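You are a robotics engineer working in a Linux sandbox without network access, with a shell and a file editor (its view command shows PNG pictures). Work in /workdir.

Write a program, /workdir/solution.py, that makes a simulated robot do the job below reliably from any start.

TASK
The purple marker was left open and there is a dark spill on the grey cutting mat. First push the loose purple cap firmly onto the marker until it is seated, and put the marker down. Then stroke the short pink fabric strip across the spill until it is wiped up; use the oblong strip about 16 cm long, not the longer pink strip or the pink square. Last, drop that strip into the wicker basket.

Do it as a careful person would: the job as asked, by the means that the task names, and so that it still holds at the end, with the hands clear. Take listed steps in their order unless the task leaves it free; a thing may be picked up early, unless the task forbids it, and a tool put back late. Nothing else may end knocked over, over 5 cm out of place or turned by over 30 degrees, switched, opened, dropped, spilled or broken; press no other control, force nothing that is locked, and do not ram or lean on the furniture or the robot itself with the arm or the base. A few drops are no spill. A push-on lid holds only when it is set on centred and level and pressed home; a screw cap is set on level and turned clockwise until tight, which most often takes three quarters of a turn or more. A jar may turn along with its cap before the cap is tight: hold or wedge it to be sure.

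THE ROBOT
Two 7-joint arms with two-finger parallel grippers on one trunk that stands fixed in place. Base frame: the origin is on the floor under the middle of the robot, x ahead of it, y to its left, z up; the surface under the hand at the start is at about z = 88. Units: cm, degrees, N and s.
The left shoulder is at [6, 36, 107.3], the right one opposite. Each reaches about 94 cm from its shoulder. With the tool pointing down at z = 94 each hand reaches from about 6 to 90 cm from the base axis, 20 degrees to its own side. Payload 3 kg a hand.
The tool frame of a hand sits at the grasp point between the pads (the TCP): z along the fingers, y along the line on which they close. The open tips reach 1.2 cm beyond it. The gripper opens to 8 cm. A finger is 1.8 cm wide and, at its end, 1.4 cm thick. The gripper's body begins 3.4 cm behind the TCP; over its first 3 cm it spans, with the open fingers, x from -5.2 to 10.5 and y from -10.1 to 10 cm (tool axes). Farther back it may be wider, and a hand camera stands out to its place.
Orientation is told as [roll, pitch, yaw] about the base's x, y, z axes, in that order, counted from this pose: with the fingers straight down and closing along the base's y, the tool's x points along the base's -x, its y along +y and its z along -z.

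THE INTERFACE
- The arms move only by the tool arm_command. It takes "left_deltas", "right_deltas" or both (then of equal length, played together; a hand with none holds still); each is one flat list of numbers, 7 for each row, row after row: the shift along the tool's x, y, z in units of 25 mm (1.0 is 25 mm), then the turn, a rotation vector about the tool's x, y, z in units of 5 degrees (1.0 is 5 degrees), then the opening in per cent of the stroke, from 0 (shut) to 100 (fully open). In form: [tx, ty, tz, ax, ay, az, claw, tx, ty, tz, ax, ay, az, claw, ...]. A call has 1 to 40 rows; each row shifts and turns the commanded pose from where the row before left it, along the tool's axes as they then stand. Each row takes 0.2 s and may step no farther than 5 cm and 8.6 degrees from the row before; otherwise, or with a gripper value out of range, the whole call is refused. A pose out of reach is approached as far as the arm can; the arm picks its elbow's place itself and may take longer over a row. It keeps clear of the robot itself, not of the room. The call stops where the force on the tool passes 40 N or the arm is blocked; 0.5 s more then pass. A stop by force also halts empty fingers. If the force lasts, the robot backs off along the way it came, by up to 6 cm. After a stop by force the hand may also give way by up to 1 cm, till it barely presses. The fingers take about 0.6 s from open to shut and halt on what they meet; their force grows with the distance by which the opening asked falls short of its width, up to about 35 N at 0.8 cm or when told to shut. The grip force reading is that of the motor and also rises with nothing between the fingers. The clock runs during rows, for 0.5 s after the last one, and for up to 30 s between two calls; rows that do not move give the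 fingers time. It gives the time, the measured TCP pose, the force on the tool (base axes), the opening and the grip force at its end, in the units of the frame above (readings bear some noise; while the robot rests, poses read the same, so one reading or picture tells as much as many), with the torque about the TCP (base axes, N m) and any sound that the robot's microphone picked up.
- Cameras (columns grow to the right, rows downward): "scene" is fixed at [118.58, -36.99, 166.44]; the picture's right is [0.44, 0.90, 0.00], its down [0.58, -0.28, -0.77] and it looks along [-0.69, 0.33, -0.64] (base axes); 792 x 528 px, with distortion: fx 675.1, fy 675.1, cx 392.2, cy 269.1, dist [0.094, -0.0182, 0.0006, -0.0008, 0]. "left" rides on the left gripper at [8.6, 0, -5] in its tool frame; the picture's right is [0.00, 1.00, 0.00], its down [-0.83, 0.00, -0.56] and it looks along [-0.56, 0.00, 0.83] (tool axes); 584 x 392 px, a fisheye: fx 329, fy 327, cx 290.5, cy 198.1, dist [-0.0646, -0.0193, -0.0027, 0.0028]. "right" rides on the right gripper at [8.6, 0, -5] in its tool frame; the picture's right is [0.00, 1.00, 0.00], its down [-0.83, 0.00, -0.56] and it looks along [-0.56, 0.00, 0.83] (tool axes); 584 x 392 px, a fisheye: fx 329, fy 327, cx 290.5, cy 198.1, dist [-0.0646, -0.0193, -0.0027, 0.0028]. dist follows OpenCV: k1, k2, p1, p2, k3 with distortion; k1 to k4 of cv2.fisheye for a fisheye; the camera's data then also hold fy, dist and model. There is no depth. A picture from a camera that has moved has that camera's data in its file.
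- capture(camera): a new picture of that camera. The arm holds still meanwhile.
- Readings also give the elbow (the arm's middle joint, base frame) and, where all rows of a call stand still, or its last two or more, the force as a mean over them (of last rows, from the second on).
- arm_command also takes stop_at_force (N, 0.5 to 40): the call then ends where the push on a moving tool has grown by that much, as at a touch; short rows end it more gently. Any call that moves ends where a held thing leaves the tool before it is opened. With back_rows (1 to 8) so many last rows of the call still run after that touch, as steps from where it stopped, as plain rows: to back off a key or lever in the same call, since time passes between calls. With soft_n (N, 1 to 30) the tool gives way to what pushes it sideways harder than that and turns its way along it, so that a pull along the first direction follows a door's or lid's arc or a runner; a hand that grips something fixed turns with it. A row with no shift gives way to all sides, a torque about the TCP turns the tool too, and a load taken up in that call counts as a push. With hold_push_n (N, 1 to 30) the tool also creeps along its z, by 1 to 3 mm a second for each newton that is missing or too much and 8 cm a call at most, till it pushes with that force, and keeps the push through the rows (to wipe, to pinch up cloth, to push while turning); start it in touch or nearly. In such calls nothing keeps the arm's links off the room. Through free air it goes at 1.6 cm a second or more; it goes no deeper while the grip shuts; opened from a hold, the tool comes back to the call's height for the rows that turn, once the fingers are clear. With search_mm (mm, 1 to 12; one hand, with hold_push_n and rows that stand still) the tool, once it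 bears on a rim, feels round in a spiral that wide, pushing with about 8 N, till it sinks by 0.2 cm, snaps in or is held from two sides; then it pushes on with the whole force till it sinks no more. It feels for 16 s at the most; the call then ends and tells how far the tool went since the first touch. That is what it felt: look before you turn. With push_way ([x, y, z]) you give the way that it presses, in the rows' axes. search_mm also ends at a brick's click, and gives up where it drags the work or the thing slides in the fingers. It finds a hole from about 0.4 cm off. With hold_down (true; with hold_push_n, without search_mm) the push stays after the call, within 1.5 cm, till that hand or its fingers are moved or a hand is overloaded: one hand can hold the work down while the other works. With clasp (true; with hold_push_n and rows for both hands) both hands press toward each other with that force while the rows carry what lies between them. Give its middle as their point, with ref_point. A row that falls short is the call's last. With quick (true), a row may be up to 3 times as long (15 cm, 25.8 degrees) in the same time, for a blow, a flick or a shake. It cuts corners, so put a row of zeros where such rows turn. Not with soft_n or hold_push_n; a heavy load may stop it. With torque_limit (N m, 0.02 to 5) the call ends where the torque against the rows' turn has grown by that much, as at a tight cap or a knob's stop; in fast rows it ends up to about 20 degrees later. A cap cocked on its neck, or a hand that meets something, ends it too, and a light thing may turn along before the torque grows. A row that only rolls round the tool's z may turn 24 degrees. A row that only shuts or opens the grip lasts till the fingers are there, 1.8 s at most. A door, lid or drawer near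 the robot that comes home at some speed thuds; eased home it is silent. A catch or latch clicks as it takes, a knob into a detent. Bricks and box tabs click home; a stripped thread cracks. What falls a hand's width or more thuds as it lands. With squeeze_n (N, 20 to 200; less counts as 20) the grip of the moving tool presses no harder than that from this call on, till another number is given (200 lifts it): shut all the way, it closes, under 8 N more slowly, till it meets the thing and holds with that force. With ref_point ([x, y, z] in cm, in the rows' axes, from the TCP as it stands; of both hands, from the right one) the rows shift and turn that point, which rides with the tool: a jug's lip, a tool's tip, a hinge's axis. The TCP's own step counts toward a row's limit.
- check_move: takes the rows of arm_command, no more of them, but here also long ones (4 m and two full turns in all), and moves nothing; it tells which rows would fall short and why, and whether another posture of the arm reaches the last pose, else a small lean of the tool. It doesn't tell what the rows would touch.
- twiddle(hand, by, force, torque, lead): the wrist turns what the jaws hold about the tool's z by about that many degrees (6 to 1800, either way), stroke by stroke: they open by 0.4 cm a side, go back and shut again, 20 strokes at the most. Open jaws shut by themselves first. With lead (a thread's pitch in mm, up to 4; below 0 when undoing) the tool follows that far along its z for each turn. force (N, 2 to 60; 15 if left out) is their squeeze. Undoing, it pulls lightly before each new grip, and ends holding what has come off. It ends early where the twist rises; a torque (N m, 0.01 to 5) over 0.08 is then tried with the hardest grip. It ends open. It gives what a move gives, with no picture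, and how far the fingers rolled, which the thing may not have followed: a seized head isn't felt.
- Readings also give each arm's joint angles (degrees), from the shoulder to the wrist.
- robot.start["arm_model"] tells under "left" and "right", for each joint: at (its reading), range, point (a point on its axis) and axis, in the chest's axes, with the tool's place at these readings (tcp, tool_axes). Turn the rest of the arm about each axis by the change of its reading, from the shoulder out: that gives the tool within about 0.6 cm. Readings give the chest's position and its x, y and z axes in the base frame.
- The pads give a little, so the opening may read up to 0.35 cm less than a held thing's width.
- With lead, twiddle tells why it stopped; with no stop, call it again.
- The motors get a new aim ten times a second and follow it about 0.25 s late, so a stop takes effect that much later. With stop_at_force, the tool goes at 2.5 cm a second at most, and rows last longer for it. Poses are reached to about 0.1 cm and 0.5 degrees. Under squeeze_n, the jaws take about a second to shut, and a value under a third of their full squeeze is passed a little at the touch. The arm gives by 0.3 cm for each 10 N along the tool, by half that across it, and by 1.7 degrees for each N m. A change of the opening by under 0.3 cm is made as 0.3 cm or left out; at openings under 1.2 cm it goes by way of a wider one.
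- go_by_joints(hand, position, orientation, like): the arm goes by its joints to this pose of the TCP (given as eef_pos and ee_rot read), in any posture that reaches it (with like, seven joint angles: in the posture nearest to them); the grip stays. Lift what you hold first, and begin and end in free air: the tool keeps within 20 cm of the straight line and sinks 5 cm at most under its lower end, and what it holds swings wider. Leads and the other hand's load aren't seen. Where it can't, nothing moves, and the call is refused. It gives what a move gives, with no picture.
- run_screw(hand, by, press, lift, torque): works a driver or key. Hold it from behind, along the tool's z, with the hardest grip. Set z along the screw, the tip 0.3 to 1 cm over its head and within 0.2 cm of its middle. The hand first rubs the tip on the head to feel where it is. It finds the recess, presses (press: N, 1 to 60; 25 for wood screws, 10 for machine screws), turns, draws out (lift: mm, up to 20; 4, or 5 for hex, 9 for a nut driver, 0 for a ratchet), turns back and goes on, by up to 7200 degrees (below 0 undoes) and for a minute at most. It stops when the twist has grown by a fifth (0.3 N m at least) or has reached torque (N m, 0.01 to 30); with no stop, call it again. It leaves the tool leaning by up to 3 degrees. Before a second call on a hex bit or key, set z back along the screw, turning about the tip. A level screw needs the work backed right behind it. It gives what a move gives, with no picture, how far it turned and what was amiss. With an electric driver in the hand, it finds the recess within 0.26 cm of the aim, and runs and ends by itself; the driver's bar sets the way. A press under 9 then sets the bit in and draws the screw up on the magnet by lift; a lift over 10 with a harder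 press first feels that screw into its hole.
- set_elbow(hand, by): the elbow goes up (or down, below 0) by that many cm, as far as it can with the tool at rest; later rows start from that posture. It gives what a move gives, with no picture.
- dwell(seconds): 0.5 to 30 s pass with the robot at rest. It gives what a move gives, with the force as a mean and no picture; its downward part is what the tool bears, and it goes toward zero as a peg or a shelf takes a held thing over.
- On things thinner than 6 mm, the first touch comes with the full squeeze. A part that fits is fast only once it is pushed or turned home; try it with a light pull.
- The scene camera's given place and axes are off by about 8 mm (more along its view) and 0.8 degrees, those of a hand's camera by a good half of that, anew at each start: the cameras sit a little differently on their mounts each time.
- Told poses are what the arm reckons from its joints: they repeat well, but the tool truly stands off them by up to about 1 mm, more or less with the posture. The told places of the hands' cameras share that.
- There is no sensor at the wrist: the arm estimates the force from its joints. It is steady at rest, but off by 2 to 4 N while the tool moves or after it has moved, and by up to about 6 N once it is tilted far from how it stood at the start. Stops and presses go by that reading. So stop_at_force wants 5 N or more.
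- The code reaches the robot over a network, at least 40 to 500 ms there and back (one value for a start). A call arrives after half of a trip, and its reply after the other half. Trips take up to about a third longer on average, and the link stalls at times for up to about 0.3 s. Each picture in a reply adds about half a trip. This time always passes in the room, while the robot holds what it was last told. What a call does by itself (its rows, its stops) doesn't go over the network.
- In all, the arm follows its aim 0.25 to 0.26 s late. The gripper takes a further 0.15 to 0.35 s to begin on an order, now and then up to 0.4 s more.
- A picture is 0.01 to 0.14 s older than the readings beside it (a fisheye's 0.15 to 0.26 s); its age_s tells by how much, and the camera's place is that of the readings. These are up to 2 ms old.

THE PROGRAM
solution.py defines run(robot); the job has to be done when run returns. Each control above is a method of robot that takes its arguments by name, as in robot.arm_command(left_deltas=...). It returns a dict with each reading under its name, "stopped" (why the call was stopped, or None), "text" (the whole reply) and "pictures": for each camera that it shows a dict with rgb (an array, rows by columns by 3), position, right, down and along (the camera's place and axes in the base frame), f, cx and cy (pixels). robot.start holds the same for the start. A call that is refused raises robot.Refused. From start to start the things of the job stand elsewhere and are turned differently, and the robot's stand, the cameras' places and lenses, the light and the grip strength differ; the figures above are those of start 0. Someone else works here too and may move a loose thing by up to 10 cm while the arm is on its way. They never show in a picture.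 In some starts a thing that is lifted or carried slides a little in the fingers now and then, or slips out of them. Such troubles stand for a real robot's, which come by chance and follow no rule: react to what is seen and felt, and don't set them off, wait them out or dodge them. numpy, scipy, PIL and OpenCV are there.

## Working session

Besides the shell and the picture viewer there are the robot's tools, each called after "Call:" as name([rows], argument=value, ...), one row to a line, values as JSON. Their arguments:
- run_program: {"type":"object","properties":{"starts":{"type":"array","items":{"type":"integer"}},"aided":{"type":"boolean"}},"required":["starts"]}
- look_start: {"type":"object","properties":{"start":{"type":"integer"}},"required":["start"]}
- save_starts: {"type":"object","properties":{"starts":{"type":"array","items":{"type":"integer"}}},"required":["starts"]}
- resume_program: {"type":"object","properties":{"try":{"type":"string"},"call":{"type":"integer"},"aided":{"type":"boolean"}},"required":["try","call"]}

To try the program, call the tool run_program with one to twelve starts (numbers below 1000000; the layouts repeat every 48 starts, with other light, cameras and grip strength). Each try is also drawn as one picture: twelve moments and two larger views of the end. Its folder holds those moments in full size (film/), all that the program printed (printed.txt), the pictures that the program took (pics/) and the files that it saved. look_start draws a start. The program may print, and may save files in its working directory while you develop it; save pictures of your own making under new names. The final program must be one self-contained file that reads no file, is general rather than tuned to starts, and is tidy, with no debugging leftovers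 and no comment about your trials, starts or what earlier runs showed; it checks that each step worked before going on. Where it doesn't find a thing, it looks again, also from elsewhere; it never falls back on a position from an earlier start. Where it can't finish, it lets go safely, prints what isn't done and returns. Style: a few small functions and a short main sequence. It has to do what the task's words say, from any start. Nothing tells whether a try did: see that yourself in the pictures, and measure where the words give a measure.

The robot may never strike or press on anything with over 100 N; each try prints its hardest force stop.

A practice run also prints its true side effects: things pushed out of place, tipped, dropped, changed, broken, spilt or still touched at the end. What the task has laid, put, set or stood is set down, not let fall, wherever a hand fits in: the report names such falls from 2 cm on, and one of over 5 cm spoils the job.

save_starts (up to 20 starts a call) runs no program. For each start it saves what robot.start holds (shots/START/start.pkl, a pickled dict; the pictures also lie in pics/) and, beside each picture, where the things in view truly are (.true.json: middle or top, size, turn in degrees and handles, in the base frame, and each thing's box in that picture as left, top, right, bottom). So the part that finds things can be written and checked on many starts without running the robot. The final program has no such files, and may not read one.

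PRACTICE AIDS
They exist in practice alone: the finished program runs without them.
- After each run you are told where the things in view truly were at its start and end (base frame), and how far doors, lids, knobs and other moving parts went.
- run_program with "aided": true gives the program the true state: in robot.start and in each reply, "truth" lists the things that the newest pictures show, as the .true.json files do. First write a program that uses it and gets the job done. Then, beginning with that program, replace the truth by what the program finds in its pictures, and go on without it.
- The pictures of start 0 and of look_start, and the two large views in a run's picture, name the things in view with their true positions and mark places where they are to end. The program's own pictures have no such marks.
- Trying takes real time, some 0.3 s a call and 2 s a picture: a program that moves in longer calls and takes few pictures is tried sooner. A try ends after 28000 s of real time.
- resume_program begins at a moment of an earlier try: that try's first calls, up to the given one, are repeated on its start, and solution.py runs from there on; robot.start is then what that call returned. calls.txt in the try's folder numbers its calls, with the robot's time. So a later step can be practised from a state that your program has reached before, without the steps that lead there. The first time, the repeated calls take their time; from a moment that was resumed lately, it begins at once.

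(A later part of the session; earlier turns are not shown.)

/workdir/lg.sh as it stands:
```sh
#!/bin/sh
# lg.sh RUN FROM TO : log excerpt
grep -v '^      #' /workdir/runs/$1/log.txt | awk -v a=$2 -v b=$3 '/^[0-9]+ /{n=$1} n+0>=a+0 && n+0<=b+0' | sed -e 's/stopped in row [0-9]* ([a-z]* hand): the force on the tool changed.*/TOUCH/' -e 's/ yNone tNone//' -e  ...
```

```bash
cd /workdir && ./lg.sh 012_start20 8 14 260 | grep -v see_basket; grep -v '^      #' runs/012_start20/log.txt | awk '/^[0-9]+ /{n=$1} n>=15 && n<=88' | grep -v -e see_basket -e find_basket -e 'take_marker>travel' -e 'line_up>travel' -e reach_down | sed -e 's/close_marker>//' -e 's/ | strip.* | bask[^|]*/ /' -e 's/ | strip[^|]*//' -e 's/stopped in row \([0-9]*\) ([a-z]* hand): the force on the tool changed.*/TOUCH\1/' -e 's/; the commanded.*//' -e 's/the left tool went since the first touch/went/' -e 's/ q \[[^]]*\]//' | cut -c1-270
```

```text
8 t9.7 L take_cap>pick>grip rows 1  [37.89,-2.06,90.85] [-0.1,0.1,0.1] F [-1.0,0.3,1.9] gap 1.2 8.0 gf 21.3 
9 t10.8 L take_cap>pick>rise rows 2  [37.84,-2.05,96.53] [-0.1,0.1,0.0] F [1.0,0.1,-0.4] gap 1.2 8.0 gf 21.0 
10 t15.3 L take_marker>travel rows 16  [50.11,49.87,103.04] [-0.1,0.1,0.0] F [0.4,0.7,1.2] gap 1.2 8.0 gf 20.8 
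11 t17.1 R take_marker>find_basket>look_down_on>travel rows 6  [33.53,-63.21,121.0] [0.1,19.9,0.0] F [1.8,0.5,0.3] gap 1.2 8.0 gf 0.0 
12 capture right take_marker>find_basket>look_down_on
      TRUE mk [41.5,-12.4,88.5] y-94.0 t90 | cap [50.1,49.8,102.0] y-94.0 t0
13 t20.2 R take_marker>approach>travel rows 14  [38.82,-29.17,108.92] [-0.6,6.7,-3.5] F [1.3,2.0,0.3] gap 0.0 3.02 gf 0.0 heard: thud; stopped in row 10 (left hand): the held thing left the tool; the commanded pose is now the measured one
!! Trying to cap the marker and put it down: the right hand did not get where it should.
14 t22.2 R take_cap>make_way>park>travel rows 7  [44.98,-50.02,121.03] [-0.1,0.2,0.0] F [1.4,0.2,-0.6] gap 0.0 3.02 gf 0.0 
15 t26.4 L take_cap>approach>travel rows 14  [37.85,-1.85,102.99] [-0.1,0.1,0.1] F [0.3,-1.2,-0.5] gap 3.0 3.02 gf 0.0 
16 capture left take_cap>approach
      TRUE mk [41.5,-12.4,88.5] y-94.0 t90 
      -> see_cap None 0.0s
17 t29.0 L take_cap>approach>search>look_down_on>travel rows 5  [37.78,-2.33,120.98] [0.3,19.7,0.1] F [1.3,0.5,0.8] gap 3.0 3.02 gf 0.0 
18 capture left take_cap>approach>search>look_down_on
      TRUE mk [41.5,-12.4,88.5] y-94.0 t90 
      -> see_cap ([55.22,50.0,88.6] [1.0,0.02,-0.0]) 0.0s
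19 t34.6 L take_cap>approach>travel rows 24  [54.53,49.88,102.78] [-0.1,14.8,-174.1] F [1.0,-1.1,-0.7] gap 3.3 3.02 gf 0.1 
20 capture left take_cap>approach
      TRUE mk [41.5,-12.4,88.5] y-94.0 t90 | cap [54.4,49.5,88.9] y-92.0 t89
      -> see_cap ([54.33,49.54,88.6] [-1.0,0.02,0.0]) 0.0s
21 t40.4 L take_cap>approach>travel rows 24  [55.01,49.54,96.52] [-0.4,15.1,-1.1] F [0.2,-0.3,2.7] gap 3.0 3.02 gf 0.1 
22 capture left take_cap>approach
      TRUE mk [41.5,-12.4,88.5] y-94.0 t90 | cap [54.4,49.5,88.9] y-92.0 t89
      -> see_cap ([54.43,49.53,88.6] [-1.0,0.03,0.0]) 0.0s
26 t46.0 L take_cap>pick>grip rows 1  [55.04,49.62,89.71] [0.0,14.9,-1.7] F [1.4,0.4,1.4] gap 1.14 3.02 gf 21.4 
27 t47.2 L take_cap>pick>rise rows 3  [55.1,49.49,96.55] [0.0,14.9,-1.7] F [0.8,0.4,-0.8] gap 1.14 3.02 gf 21.1 
      TRUE mk [41.5,-12.4,88.5] y-94.0 t90 | cap [49.6,50.1,102.1] y-94.0 t76
31 t54.3 R take_marker>approach>travel rows 14  [41.44,-12.16,102.77] [-0.2,0.0,-4.9] F [-0.9,1.3,0.1] gap 1.14 3.02 gf 0.0 
32 capture right take_marker>approach
      TRUE mk [41.5,-12.4,88.5] y-94.0 t90 | cap [49.5,50.1,102.1] y-94.0 t76
      -> see_marker ([41.71,-12.45,88.55] [1.0,-0.08,0.0]) 0.0s
33 t55.5 R take_marker>approach>travel rows 2  [41.66,-12.49,96.48] [-0.1,0.0,-4.9] F [0.6,1.2,-0.1] gap 1.14 3.02 gf 0.1 
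34 capture right take_marker>approach
      TRUE mk [41.5,-12.4,88.5] y-94.0 t90 | cap [49.6,50.1,102.1] y-94.0 t76
      -> see_marker ([41.88,-12.46,88.55] [1.0,-0.08,0.0]) 0.0s
38 t61.0 R take_marker>pick>grip rows 1  [41.83,-12.36,89.4] [-0.3,0.0,-4.5] F [0.5,1.0,-0.8] gap 1.14 0.94 gf 20.9 
39 t62.2 R take_marker>pick>rise rows 3  [41.8,-12.42,96.52] [-0.3,0.1,-4.5] F [1.8,1.7,-1.6] gap 1.14 0.97 gf 20.6 
!! Trying to cap the marker and put it down: the right hand lost what it held.
      TRUE mk [41.9,-9.9,88.5] y-87.0 t90 | cap [49.5,50.0,102.1] y-94.0 t75
45 t73.4 R take_marker>approach>travel rows 14  [41.99,-12.45,102.86] [-0.1,0.2,-4.7] F [0.0,2.0,0.2] gap 1.14 3.0 gf 0.0 
46 capture right take_marker>approach
      TRUE mk [41.9,-9.9,88.5] y-87.0 t90 | cap [49.5,50.0,102.1] y-94.0 t75
      -> see_marker ([42.04,-9.94,88.55] [1.0,0.05,0.0]) 0.0s
47 t74.8 R take_marker>approach>travel rows 2  [42.08,-10.03,96.57] [0.1,-0.3,2.8] F [0.2,-0.9,0.0] gap 1.14 3.0 gf 0.1 
48 capture right take_marker>approach
      TRUE mk [41.9,-9.9,88.5] y-87.0 t90 | cap [49.5,50.1,102.1] y-94.0 t75
      -> see_marker ([42.14,-9.78,88.55] [1.0,0.05,0.0]) 0.0s
52 t80.1 R take_marker>pick>grip rows 1  [42.14,-9.79,89.34] [0.4,0.2,3.3] F [0.9,0.5,0.3] gap 1.14 0.94 gf 21.4 
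53 t81.3 R take_marker>pick>rise rows 3  [42.15,-9.79,96.51] [0.1,0.4,3.3] F [1.0,1.8,-1.4] gap 1.14 0.94 gf 21.5 
56 t87.8 L push_cap_on>line_up rows 10  [58.83,28.42,111.36] [-65.0,-0.7,-20.2] F [0.7,-3.5,-1.2] gap 1.14 0.94 gf 21.6 
57 t89.4 L push_cap_on>line_up rows 5  [56.27,21.62,107.89] [-64.8,-0.1,-20.1] F [1.8,-1.6,-1.2] gap 1.14 0.94 gf 20.7 
58 capture left push_cap_on>line_up
      TRUE mk [52.1,10.1,102.1] y-11.0 t65 | cap [55.5,21.1,107.6] y-133.0 t85
      -> see_held_cap ([0.39,-0.0,0.97] [0.97,0.0,0.26]) 0.0s
      -> see_held_marker ([51.98,9.78,102.0] [0.31,0.85,0.42]) 0.0s
59 t93.1 L push_cap_on rows 14  [54.22,18.25,105.72] [-101.2,-28.4,53.4] F [-0.5,-2.6,-1.8] gap 1.14 0.94 gf 21.1 
60 t94.3 L push_cap_on rows 10 {'stop_at_force': 5} [54.17,17.98,105.63] [-101.7,-28.4,53.7] F [-0.3,-2.7,-1.8] gap 1.14 0.94 gf 21.1 TOUCH3
61 t98.5 L push_cap_on rows 3 {'hold_push_n': 27, 'search_mm': 3} [53.77,15.63,104.31] [-102.8,-29.0,58.5] F [1.4,-2.4,-1.7] gap 1.14 0.94 gf 20.8 went: [-0.32, -2.18, -1.2]; stopped in row 3 (left hand): it sank and bears again, or is held from two sides
62 t99.8 L push_cap_on rows 3  [56.55,23.41,108.06] [-102.9,-28.9,58.5] F [0.2,-4.5,-2.7] gap 1.14 0.94 gf 20.7 
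!! Trying to cap the marker and put it down: the cap did not go over the nib.
65 t106.7 L push_cap_on>line_up rows 10  [58.7,28.43,111.36] [-65.3,-0.2,-20.3] F [0.7,-5.0,0.1] gap 1.14 0.94 gf 21.4 
66 t108.3 L push_cap_on>line_up rows 5  [56.28,21.62,107.78] [-65.1,-0.2,-20.2] F [0.1,-2.0,0.3] gap 1.14 0.94 gf 21.2 
67 capture left push_cap_on>line_up
      TRUE mk [52.0,10.1,102.1] y-11.0 t65 | cap [55.6,21.2,107.5] y-133.0 t86
      -> see_held_cap ([0.36,0.0,0.96] [0.97,-0.0,0.25]) 0.0s
      -> see_held_marker ([52.0,9.98,102.08] [0.31,0.85,0.42]) 0.0s
68 t112.0 L push_cap_on rows 14  [54.21,18.36,105.8] [-101.7,-28.8,54.1] F [0.9,-4.2,-2.1] gap 1.14 0.94 gf 20.6 
69 t113.4 L push_cap_on rows 10 {'stop_at_force': 5} [54.1,17.97,105.55] [-101.7,-28.9,54.3] F [1.2,-3.7,-2.9] gap 1.14 0.94 gf 21.0 TOUCH4
70 t119.2 L push_cap_on rows 3 {'hold_push_n': 27, 'search_mm': 3} [53.68,15.62,104.19] [-103.9,-29.1,59.8] F [2.1,-1.1,-1.3] gap 1.14 0.94 gf 21.0 went: [0.05, -0.8, -0.63]; stopped in row 3 (left hand): it sank and bears again, or is held from two sides
71 t120.5 L push_cap_on rows 3  [56.52,23.35,108.07] [-103.9,-29.2,59.7] F [-0.7,-4.3,-2.3] gap 1.14 0.94 gf 20.5 
!! Trying to cap the marker and put it down: the cap did not go over the nib.
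74 t127.4 L push_cap_on>line_up rows 10  [58.71,28.51,111.17] [-65.0,-0.1,-19.8] F [-0.9,-2.2,-0.7] gap 1.14 0.94 gf 21.1 
75 t129.0 L push_cap_on>line_up rows 5  [56.22,21.64,107.77] [-65.0,-0.1,-20.2] F [1.5,-2.8,0.4] gap 1.14 0.94 gf 20.6 
76 capture left push_cap_on>line_up
      TRUE mk [52.0,10.1,102.1] y-11.0 t65 | cap [55.5,21.2,107.5] y-133.0 t85
      -> see_held_cap ([0.32,0.0,0.93] [0.97,0.0,0.26]) 0.0s
      -> see_held_marker ([51.94,10.02,102.03] [0.31,0.85,0.42]) 0.0s
77 t132.7 L push_cap_on rows 14  [54.24,18.57,105.67] [-101.5,-28.6,53.5] F [0.1,-2.7,-1.0] gap 1.14 0.94 gf 21.4 
78 t134.2 L push_cap_on rows 10 {'stop_at_force': 5} [54.04,17.85,105.35] [-101.5,-28.7,53.8] F [-0.2,-3.1,-1.4] gap 1.14 0.94 gf 20.4 TOUCH4
79 t142.2 L push_cap_on rows 3 {'hold_push_n': 27, 'search_mm': 3} [53.36,14.71,103.73] [-104.1,-27.8,60.7] F [0.6,-1.9,-0.4] gap 1.14 0.94 gf 21.0 went: [-0.6, -2.94, -1.55]; heard: snap; stopped in row 3 (left hand): it sank and bears again, or is held from two sides
80 t143.7 L push_cap_on>grip rows 1  [53.33,14.71,103.75] [-104.1,-27.8,60.6] F [-0.4,-3.4,-1.3] gap 3.04 0.94 gf 0.0 
81 t144.9 L push_cap_on rows 3  [49.4,17.63,102.75] [-104.2,-27.8,60.7] F [0.6,-3.5,-1.4] gap 3.04 0.94 gf 0.1 
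82 t146.1 L push_cap_on rows 3  [52.18,25.32,106.44] [-104.1,-27.9,60.5] F [0.0,-4.3,-3.7] gap 3.04 0.94 gf 0.0 
83 t149.5 L put_marker_back>lay_marker>travel rows 14  [49.9,50.01,103.05] [-0.1,-0.1,0.4] F [1.2,-0.3,1.6] gap 3.04 0.94 gf 0.1 
84 t153.1 R put_marker_back>lay_marker>set_down>travel rows 15  [39.51,-11.94,92.34] [0.1,0.2,-4.9] F [0.1,-0.6,-1.1] gap 3.04 0.94 gf 20.7 
85 t155.2 R put_marker_back>lay_marker>set_down rows 1 {'stop_at_force': 6} [39.49,-11.9,89.49] [-0.2,-0.2,-4.8] F [-0.4,1.9,1.0] gap 3.04 0.94 gf 20.9 TOUCH1
86 t156.5 R put_marker_back>lay_marker>set_down>grip rows 1  [39.49,-11.9,89.49] [-0.2,-0.2,-4.8] F [-0.2,1.9,0.5] gap 3.04 3.04 gf 0.0 
87 t157.9 R put_marker_back>lay_marker>set_down>rise rows 4  [39.49,-11.98,98.44] [-0.2,-0.2,-4.8] F [0.9,1.0,-1.1] gap 3.04 3.04 gf 0.0 
88 capture right put_marker_back>lay_marker
      TRUE mk [39.2,-11.9,88.6] y-95.0 t89 | cap [44.8,-12.4,88.6] y86.0 t89
!! spare 0.19940470698030222
      -> see_fit seated 0.0s
```

```bash
cd /workdir && sed -n 60,62p runs/012_start20/calls.txt; cat > solution.py <<'E'
def run(robot):
    import numpy as np
    way = np.array([0.97, 0, 0.26])
    def show(tag, r):
        print(tag, r['clock'], r['left_eef_pos'], r['left_ee_rot'], r['left_wrist_force'], r['left_torque'], '|', r['right_eef_pos'], r['right_ee_rot'], r['right_wrist_force'], 'snap' in r['text'], (r['stopped'] or '')[:60])
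    show('0', robot.start)
    for i in range(7):
        r = robot.arm_command(left_deltas=[*(way * 0.3 / 2.5), 0, 0, 0, 0] + [0.] * 14)
        show(i, r)
    r = robot.capture(camera='left')
    print([(t['name'], t['centre'], t.get('tilt')) for t in r['truth'] if 'marker' in t['name']])
E
```

```text
60 94.3 s arm_command
61 98.5 s arm_command
62 99.8 s arm_command
```

Call:
resume_program(try="runs/012_start20", call=61, aided=true)

```text
start 20: the program ran to its end; ended at 107 s after 8 calls; force stops 0; side effects: marker/cap tipped; marker is still touched; marker/cap is still touched; picture: runs/014_start20/film.png
truly, at the start (base frame, cm): purple fabric marker middle [41.5, -12.4, 88.5], turned -94.0 degrees; short pink fabric strip middle [78.8, -12.3, 88.3], its own corners [[76.9, -4.0, 88.3], [74.4, -19.7, 88.3], [80.6, -20.7, 88.3], [83.2, -4.8, 88.3]], 100% lying open; wicker basket middle [34.4, -64.0, 93.5], turned 80.0 degrees; thread tension dial middle [68.9, -57.1, 112.3], turned to 90.0 degrees (shut 0.0, open 180.0); thread take-up lever middle [69.8, -60.8, 114.1], slid to 0.0 (shut -0.1, open 4.0); start and stop key middle [69.6, -56.5, 105.5], slid to -0.0 (shut 0.0, open 0.3); backstitch key middle [69.4, -58.9, 105.5], slid to -0.0 (shut 0.0, open 0.3); blue star square middle [54.4, -37.5, 88.0], its own corners [[48.6, -31.8, 88.0], [48.7, -43.2, 88.0], [60.1, -43.1, 88.0], [60.0, -31.8, 88.0]], 100% lying open; pink flower square middle [52.8, -51.4, 88.0], its own corners [[48.4, -44.6, 88.0], [46.1, -55.8, 88.0], [57.3, -58.1, 88.0], [59.5, -47.0, 88.0]], 100% lying open; bobbin cover middle [67.0, -57.9, 95.5], slid to 0.0 (shut 0.0, open 3.4); red dotted scrap middle [34.2, -58.8, 88.8], its own corners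 [[33.5, -63.1, 88.8], [38.4, -58.1, 88.8], [34.9, -54.6, 88.8], [30.0, -59.6, 88.8]], 100% lying open; sewing speed slider middle [67.7, -73.4, 112.6], slid to 0.0 (shut 0.0, open 4.4); presser bar middle [75.3, -58.5, 102.3], slid to 0.8 (shut 0.0, open 0.8); bobbin middle [69.0, -58.1, 94.7], turned -94.0 degrees; bobbin middle [66.4, -43.8, 88.6], turned -94.0 degrees; purple marker cap middle [37.9, -2.1, 89.8], turned -94.0 degrees
truly, at the end (base frame, cm): purple fabric marker middle [52.0, 8.4, 100.9], turned -13.0 degrees; short pink fabric strip middle [78.8, -12.3, 88.3], its own corners [[76.9, -4.0, 88.3], [74.4, -19.7, 88.3], [80.6, -20.7, 88.3], [83.2, -4.8, 88.3]], 100% lying open; wicker basket middle [34.4, -64.0, 93.5], turned 80.0 degrees; purple marker cap middle [54.1, 14.0, 103.6], turned -167.0 degrees; blue and cream quilt unit middle [77.5, 32.6, 88.3], its own corners [[64.3, 39.1, 88.3], [63.6, 28.2, 88.3], [90.2, 26.2, 88.3], [90.9, 37.1, 88.3]], 100% lying open; clear quilting ruler middle [75.2, 39.4, 88.5], turned -94.0 degrees; grey cutting mat middle [84.6, 26.5, 88.1], turned -94.0 degrees; cream fabric offcut middle [84.4, -7.9, 88.4], its own corners [[82.5, -3.3, 88.4], [82.2, -6.8, 88.4], [88.0, -13.8, 88.3], [90.5, -11.4, 88.3]], 100% lying open; blue fabric offcut middle [84.2, -13.6, 88.3], its own corners [[83.2, -8.2, 88.3], [82.9, -20.4, 88.3], [86.6, -20.5, 88.3], [85.6, -13.6, 88.3]], 100% lying open
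truly, parts that move: thread tension dial turns from 0 (shut) to 180 (open) degrees: 90 at the start, 90 to 90 on the way, 90 at the end; thread take-up lever slides from -1 (shut) to 40 (open) mm: 0 at the start, 0 to 0 on the way, 0 at the end; start and stop key slides from 0 (shut) to 3 (open) mm: -0 at the start, -0 to -0 on the way, -0 at the end; backstitch key slides from 0 (shut) to 3 (open) mm: -0 at the start, -0 to -0 on the way, -0 at the end; bobbin cover slides from 0 (shut) to 34 (open) mm: 0 at the start, 0 to 0 on the way, 0 at the end; sewing speed slider slides from 0 (shut) to 44 (open) mm: 0 at the start, 0 to 0 on the way, 0 at the end; presser bar slides from 0 (shut) to 8 (open) mm: 8 at the start, 8 to 8 on the way, 8 at the end; feed dog switch slides from 0 (shut) to 20 (open) mm: 0 at the start, 0 to 0 on the way, 0 at the end
0 98.5 [53.78, 15.64, 104.3] [-102.8, -29.0, 58.5] [1.4, -2.4, -1.7] [0.22, -0.09, 0.2] | [52.05, 9.1, 102.33] [0.3, -23.9, 69.3] [1.1, 0.1, -1.4] False stopped in row 3 (left hand): it sank and bears again, or is
0 99.7 [53.75, 15.51, 104.25] [-102.9, -29.0, 58.6] [2.0, 0.9, -0.5] [0.27, -0.09, 0.14] | [52.0, 9.03, 102.25] [0.3, -23.8, 69.2] [1.2, -0.9, -2.6] False 
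1 101.0 [53.73, 15.43, 104.17] [-103.0, -29.0, 58.8] [1.7, 4.8, 1.0] [0.27, -0.01, 0.18] | [51.98, 8.91, 102.19] [0.4, -23.7, 69.1] [0.2, -5.2, -2.1] False 
2 102.2 [53.76, 15.28, 104.09] [-103.0, -29.0, 59.0] [2.4, 7.8, 1.9] [0.29, 0.01, 0.2] | [51.98, 8.8, 102.11] [0.4, -23.6, 69.1] [-1.6, -7.8, -2.5] False 
3 103.4 [53.72, 15.18, 104.03] [-103.3, -29.0, 59.4] [4.0, 9.7, 1.6] [0.24, -0.05, 0.31] | [51.94, 8.7, 102.04] [0.5, -23.5, 69.0] [-2.3, -10.4, -3.0] False 
4 104.6 [53.67, 15.05, 103.89] [-103.3, -29.0, 59.5] [5.6, 13.1, 3.7] [0.27, -0.02, 0.3] | [51.93, 8.55, 101.92] [0.6, -23.3, 69.0] [-2.4, -13.7, -5.7] False 
5 105.8 [53.68, 14.94, 103.8] [-103.3, -29.0, 59.7] [6.3, 17.1, 4.6] [0.33, -0.05, 0.27] | [51.92, 8.45, 101.84] [0.6, -23.2, 68.9] [-3.1, -16.8, -6.2] False 
6 107.0 [53.72, 14.8, 103.72] [-103.3, -29.0, 59.9] [7.3, 20.3, 5.3] [0.29, -0.17, 0.18] | [51.97, 8.32, 101.75] [0.7, -23.0, 68.7] [-4.1, -22.0, -7.8] False 
[('purple fabric marker', [52.0, 8.4, 100.9], 67), ('purple marker cap', [54.1, 14.0, 103.6], 63)]
```

```bash
cd /workdir && cat > solution.py <<'E'
def run(robot):
    import numpy as np
    way = [0.97, 0, 0.26]
    def show(tag, r):
        print(tag, r['clock'], r['left_eef_pos'], r['left_ee_rot'], r['left_wrist_force'], '|', r['right_eef_pos'], r['right_ee_rot'], 'snap' in r['text'], (r['stopped'] or '')[:60])
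    def truth():
        r = robot.capture(camera='left')
        t = [np.array(t['centre']) for t in r['truth'] if 'marker' in t['name']]
        print(t, np.linalg.norm(t[0] - t[-1]))
    for i in range(3):
        r = robot.arm_command(left_deltas=[0.] * 21, hold_push_n=27, search_mm=3, push_way=way)
        show(i, r); truth()
        if 'snap' in r['text']: break
    for i in range(9):
        r = robot.arm_command(left_deltas=[*(np.array(way) * 0.4 / 2.5), 0, 0, 0, 0] + [0.] * 14)
        if i > 3: show(i, r)
        if r['stopped']: break
    truth()
E
```

```text
(no output)
```

Call:
resume_program(try="runs/012_start20", call=61, aided=true)

```text
start 20: the program ran to its end; ended at 120 s after 12 calls; force stops 0; side effects: marker is still touched; marker/cap is still touched; picture: runs/015_start20/film.png
truly, at the start (base frame, cm): purple fabric marker middle [41.5, -12.4, 88.5], turned -94.0 degrees; short pink fabric strip middle [78.8, -12.3, 88.3], its own corners [[76.9, -4.0, 88.3], [74.4, -19.7, 88.3], [80.6, -20.7, 88.3], [83.2, -4.8, 88.3]], 100% lying open; wicker basket middle [34.4, -64.0, 93.5], turned 80.0 degrees; thread tension dial middle [68.9, -57.1, 112.3], turned to 90.0 degrees (shut 0.0, open 180.0); thread take-up lever middle [69.8, -60.8, 114.1], slid to 0.0 (shut -0.1, open 4.0); start and stop key middle [69.6, -56.5, 105.5], slid to -0.0 (shut 0.0, open 0.3); backstitch key middle [69.4, -58.9, 105.5], slid to -0.0 (shut 0.0, open 0.3); blue star square middle [54.4, -37.5, 88.0], its own corners [[48.6, -31.8, 88.0], [48.7, -43.2, 88.0], [60.1, -43.1, 88.0], [60.0, -31.8, 88.0]], 100% lying open; pink flower square middle [52.8, -51.4, 88.0], its own corners [[48.4, -44.6, 88.0], [46.1, -55.8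, 88.0], [57.3, -58.1, 88.0], [59.5, -47.0, 88.0]], 100% lying open; bobbin cover middle [67.0, -57.9, 95.5], slid to 0.0 (shut 0.0, open 3.4); red dotted scrap middle [34.2, -58.8, 88.8], its own corners [[33.5, -63.1, 88.8], [38.4, -58.1, 88.8], [34.9, -54.6, 88.8], [30.0, -59.6, 88.8]], 100% lying open; sewing speed slider middle [67.7, -73.4, 112.6], slid to 0.0 (shut 0.0, open 4.4); presser bar middle [75.3, -58.5, 102.3], slid to 0.8 (shut 0.0, open 0.8); bobbin middle [69.0, -58.1, 94.7], turned -94.0 degrees; bobbin middle [66.4, -43.8, 88.6], turned -94.0 degrees; purple marker cap middle [37.9, -2.1, 89.8], turned -94.0 degrees
truly, at the end (base frame, cm): purple fabric marker middle [51.8, 7.2, 99.9], turned -12.0 degrees; short pink fabric strip middle [78.8, -12.3, 88.3], its own corners [[76.9, -4.0, 88.3], [74.4, -19.7, 88.3], [80.6, -20.7, 88.3], [83.2, -4.8, 88.3]], 100% lying open; wicker basket middle [34.4, -64.0, 93.5], turned 80.0 degrees; purple marker cap middle [53.8, 11.9, 102.3], turned -166.0 degrees; blue and cream quilt unit middle [77.5, 32.6, 88.3], its own corners [[64.3, 39.1, 88.3], [63.6, 28.2, 88.3], [90.2, 26.2, 88.3], [90.9, 37.1, 88.3]], 100% lying open; grey cutting mat middle [84.6, 26.5, 88.1], turned -94.0 degrees; clear quilting ruler middle [75.2, 39.4, 88.5], turned -94.0 degrees; cream fabric offcut middle [84.4, -7.9, 88.4], its own corners [[82.5, -3.3, 88.4], [82.2, -6.8, 88.4], [88.0, -13.8, 88.3], [90.5, -11.4, 88.3]], 100% lying open; blue fabric offcut middle [84.2, -13.6, 88.3], its own corners [[83.2, -8.2, 88.3], [82.9, -20.4, 88.3], [86.6, -20.5, 88.3], [85.6, -13.6, 88.3]], 100% lying open
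truly, parts that move: thread tension dial turns from 0 (shut) to 180 (open) degrees: 90 at the start, 90 to 90 on the way, 90 at the end; thread take-up lever slides from -1 (shut) to 40 (open) mm: 0 at the start, 0 to 0 on the way, 0 at the end; start and stop key slides from 0 (shut) to 3 (open) mm: -0 at the start, -0 to -0 on the way, -0 at the end; backstitch key slides from 0 (shut) to 3 (open) mm: -0 at the start, -0 to -0 on the way, -0 at the end; bobbin cover slides from 0 (shut) to 34 (open) mm: 0 at the start, 0 to 0 on the way, 0 at the end; sewing speed slider slides from 0 (shut) to 44 (open) mm: 0 at the start, 0 to 0 on the way, 0 at the end; presser bar slides from 0 (shut) to 8 (open) mm: 8 at the start, 8 to 8 on the way, 8 at the end
0 106.3 [53.45, 14.05, 103.09] [-104.2, -28.7, 61.3] [1.0, -2.6, -1.5] | [51.99, 8.39, 101.71] [0.6, -23.3, 68.9] True stopped in row 3 (left hand): it sank and bears again, or is
[array([ 52. ,   8.4, 100.8]), array([ 53.8,  13.3, 103. ])] 5.664803615307419
4 114.7 [53.48, 13.14, 102.56] [-104.6, -28.7, 62.4] [5.3, 19.4, 6.8] | [51.97, 7.61, 101.18] [1.0, -22.3, 68.3] False 
5 115.9 [53.4, 12.64, 102.4] [-104.6, -28.8, 62.4] [5.5, 19.3, 6.2] | [52.02, 7.65, 101.17] [1.0, -22.3, 68.2] False 
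6 117.1 [53.37, 12.49, 102.27] [-104.7, -28.7, 62.7] [5.9, 22.3, 9.6] | [51.99, 7.52, 101.04] [1.1, -22.1, 68.1] False 
7 118.4 [53.31, 12.17, 102.12] [-104.7, -28.7, 62.8] [6.4, 20.6, 8.5] | [52.0, 7.53, 101.02] [1.1, -22.0, 68.0] False 
8 119.6 [53.18, 11.65, 101.89] [-104.6, -28.7, 62.5] [5.2, 19.7, 9.8] | [52.02, 7.58, 101.04] [1.0, -22.1, 68.1] False 
[array([51.8,  7.2, 99.9]), array([ 53.8,  11.9, 102.3])] 5.643580423808982
```

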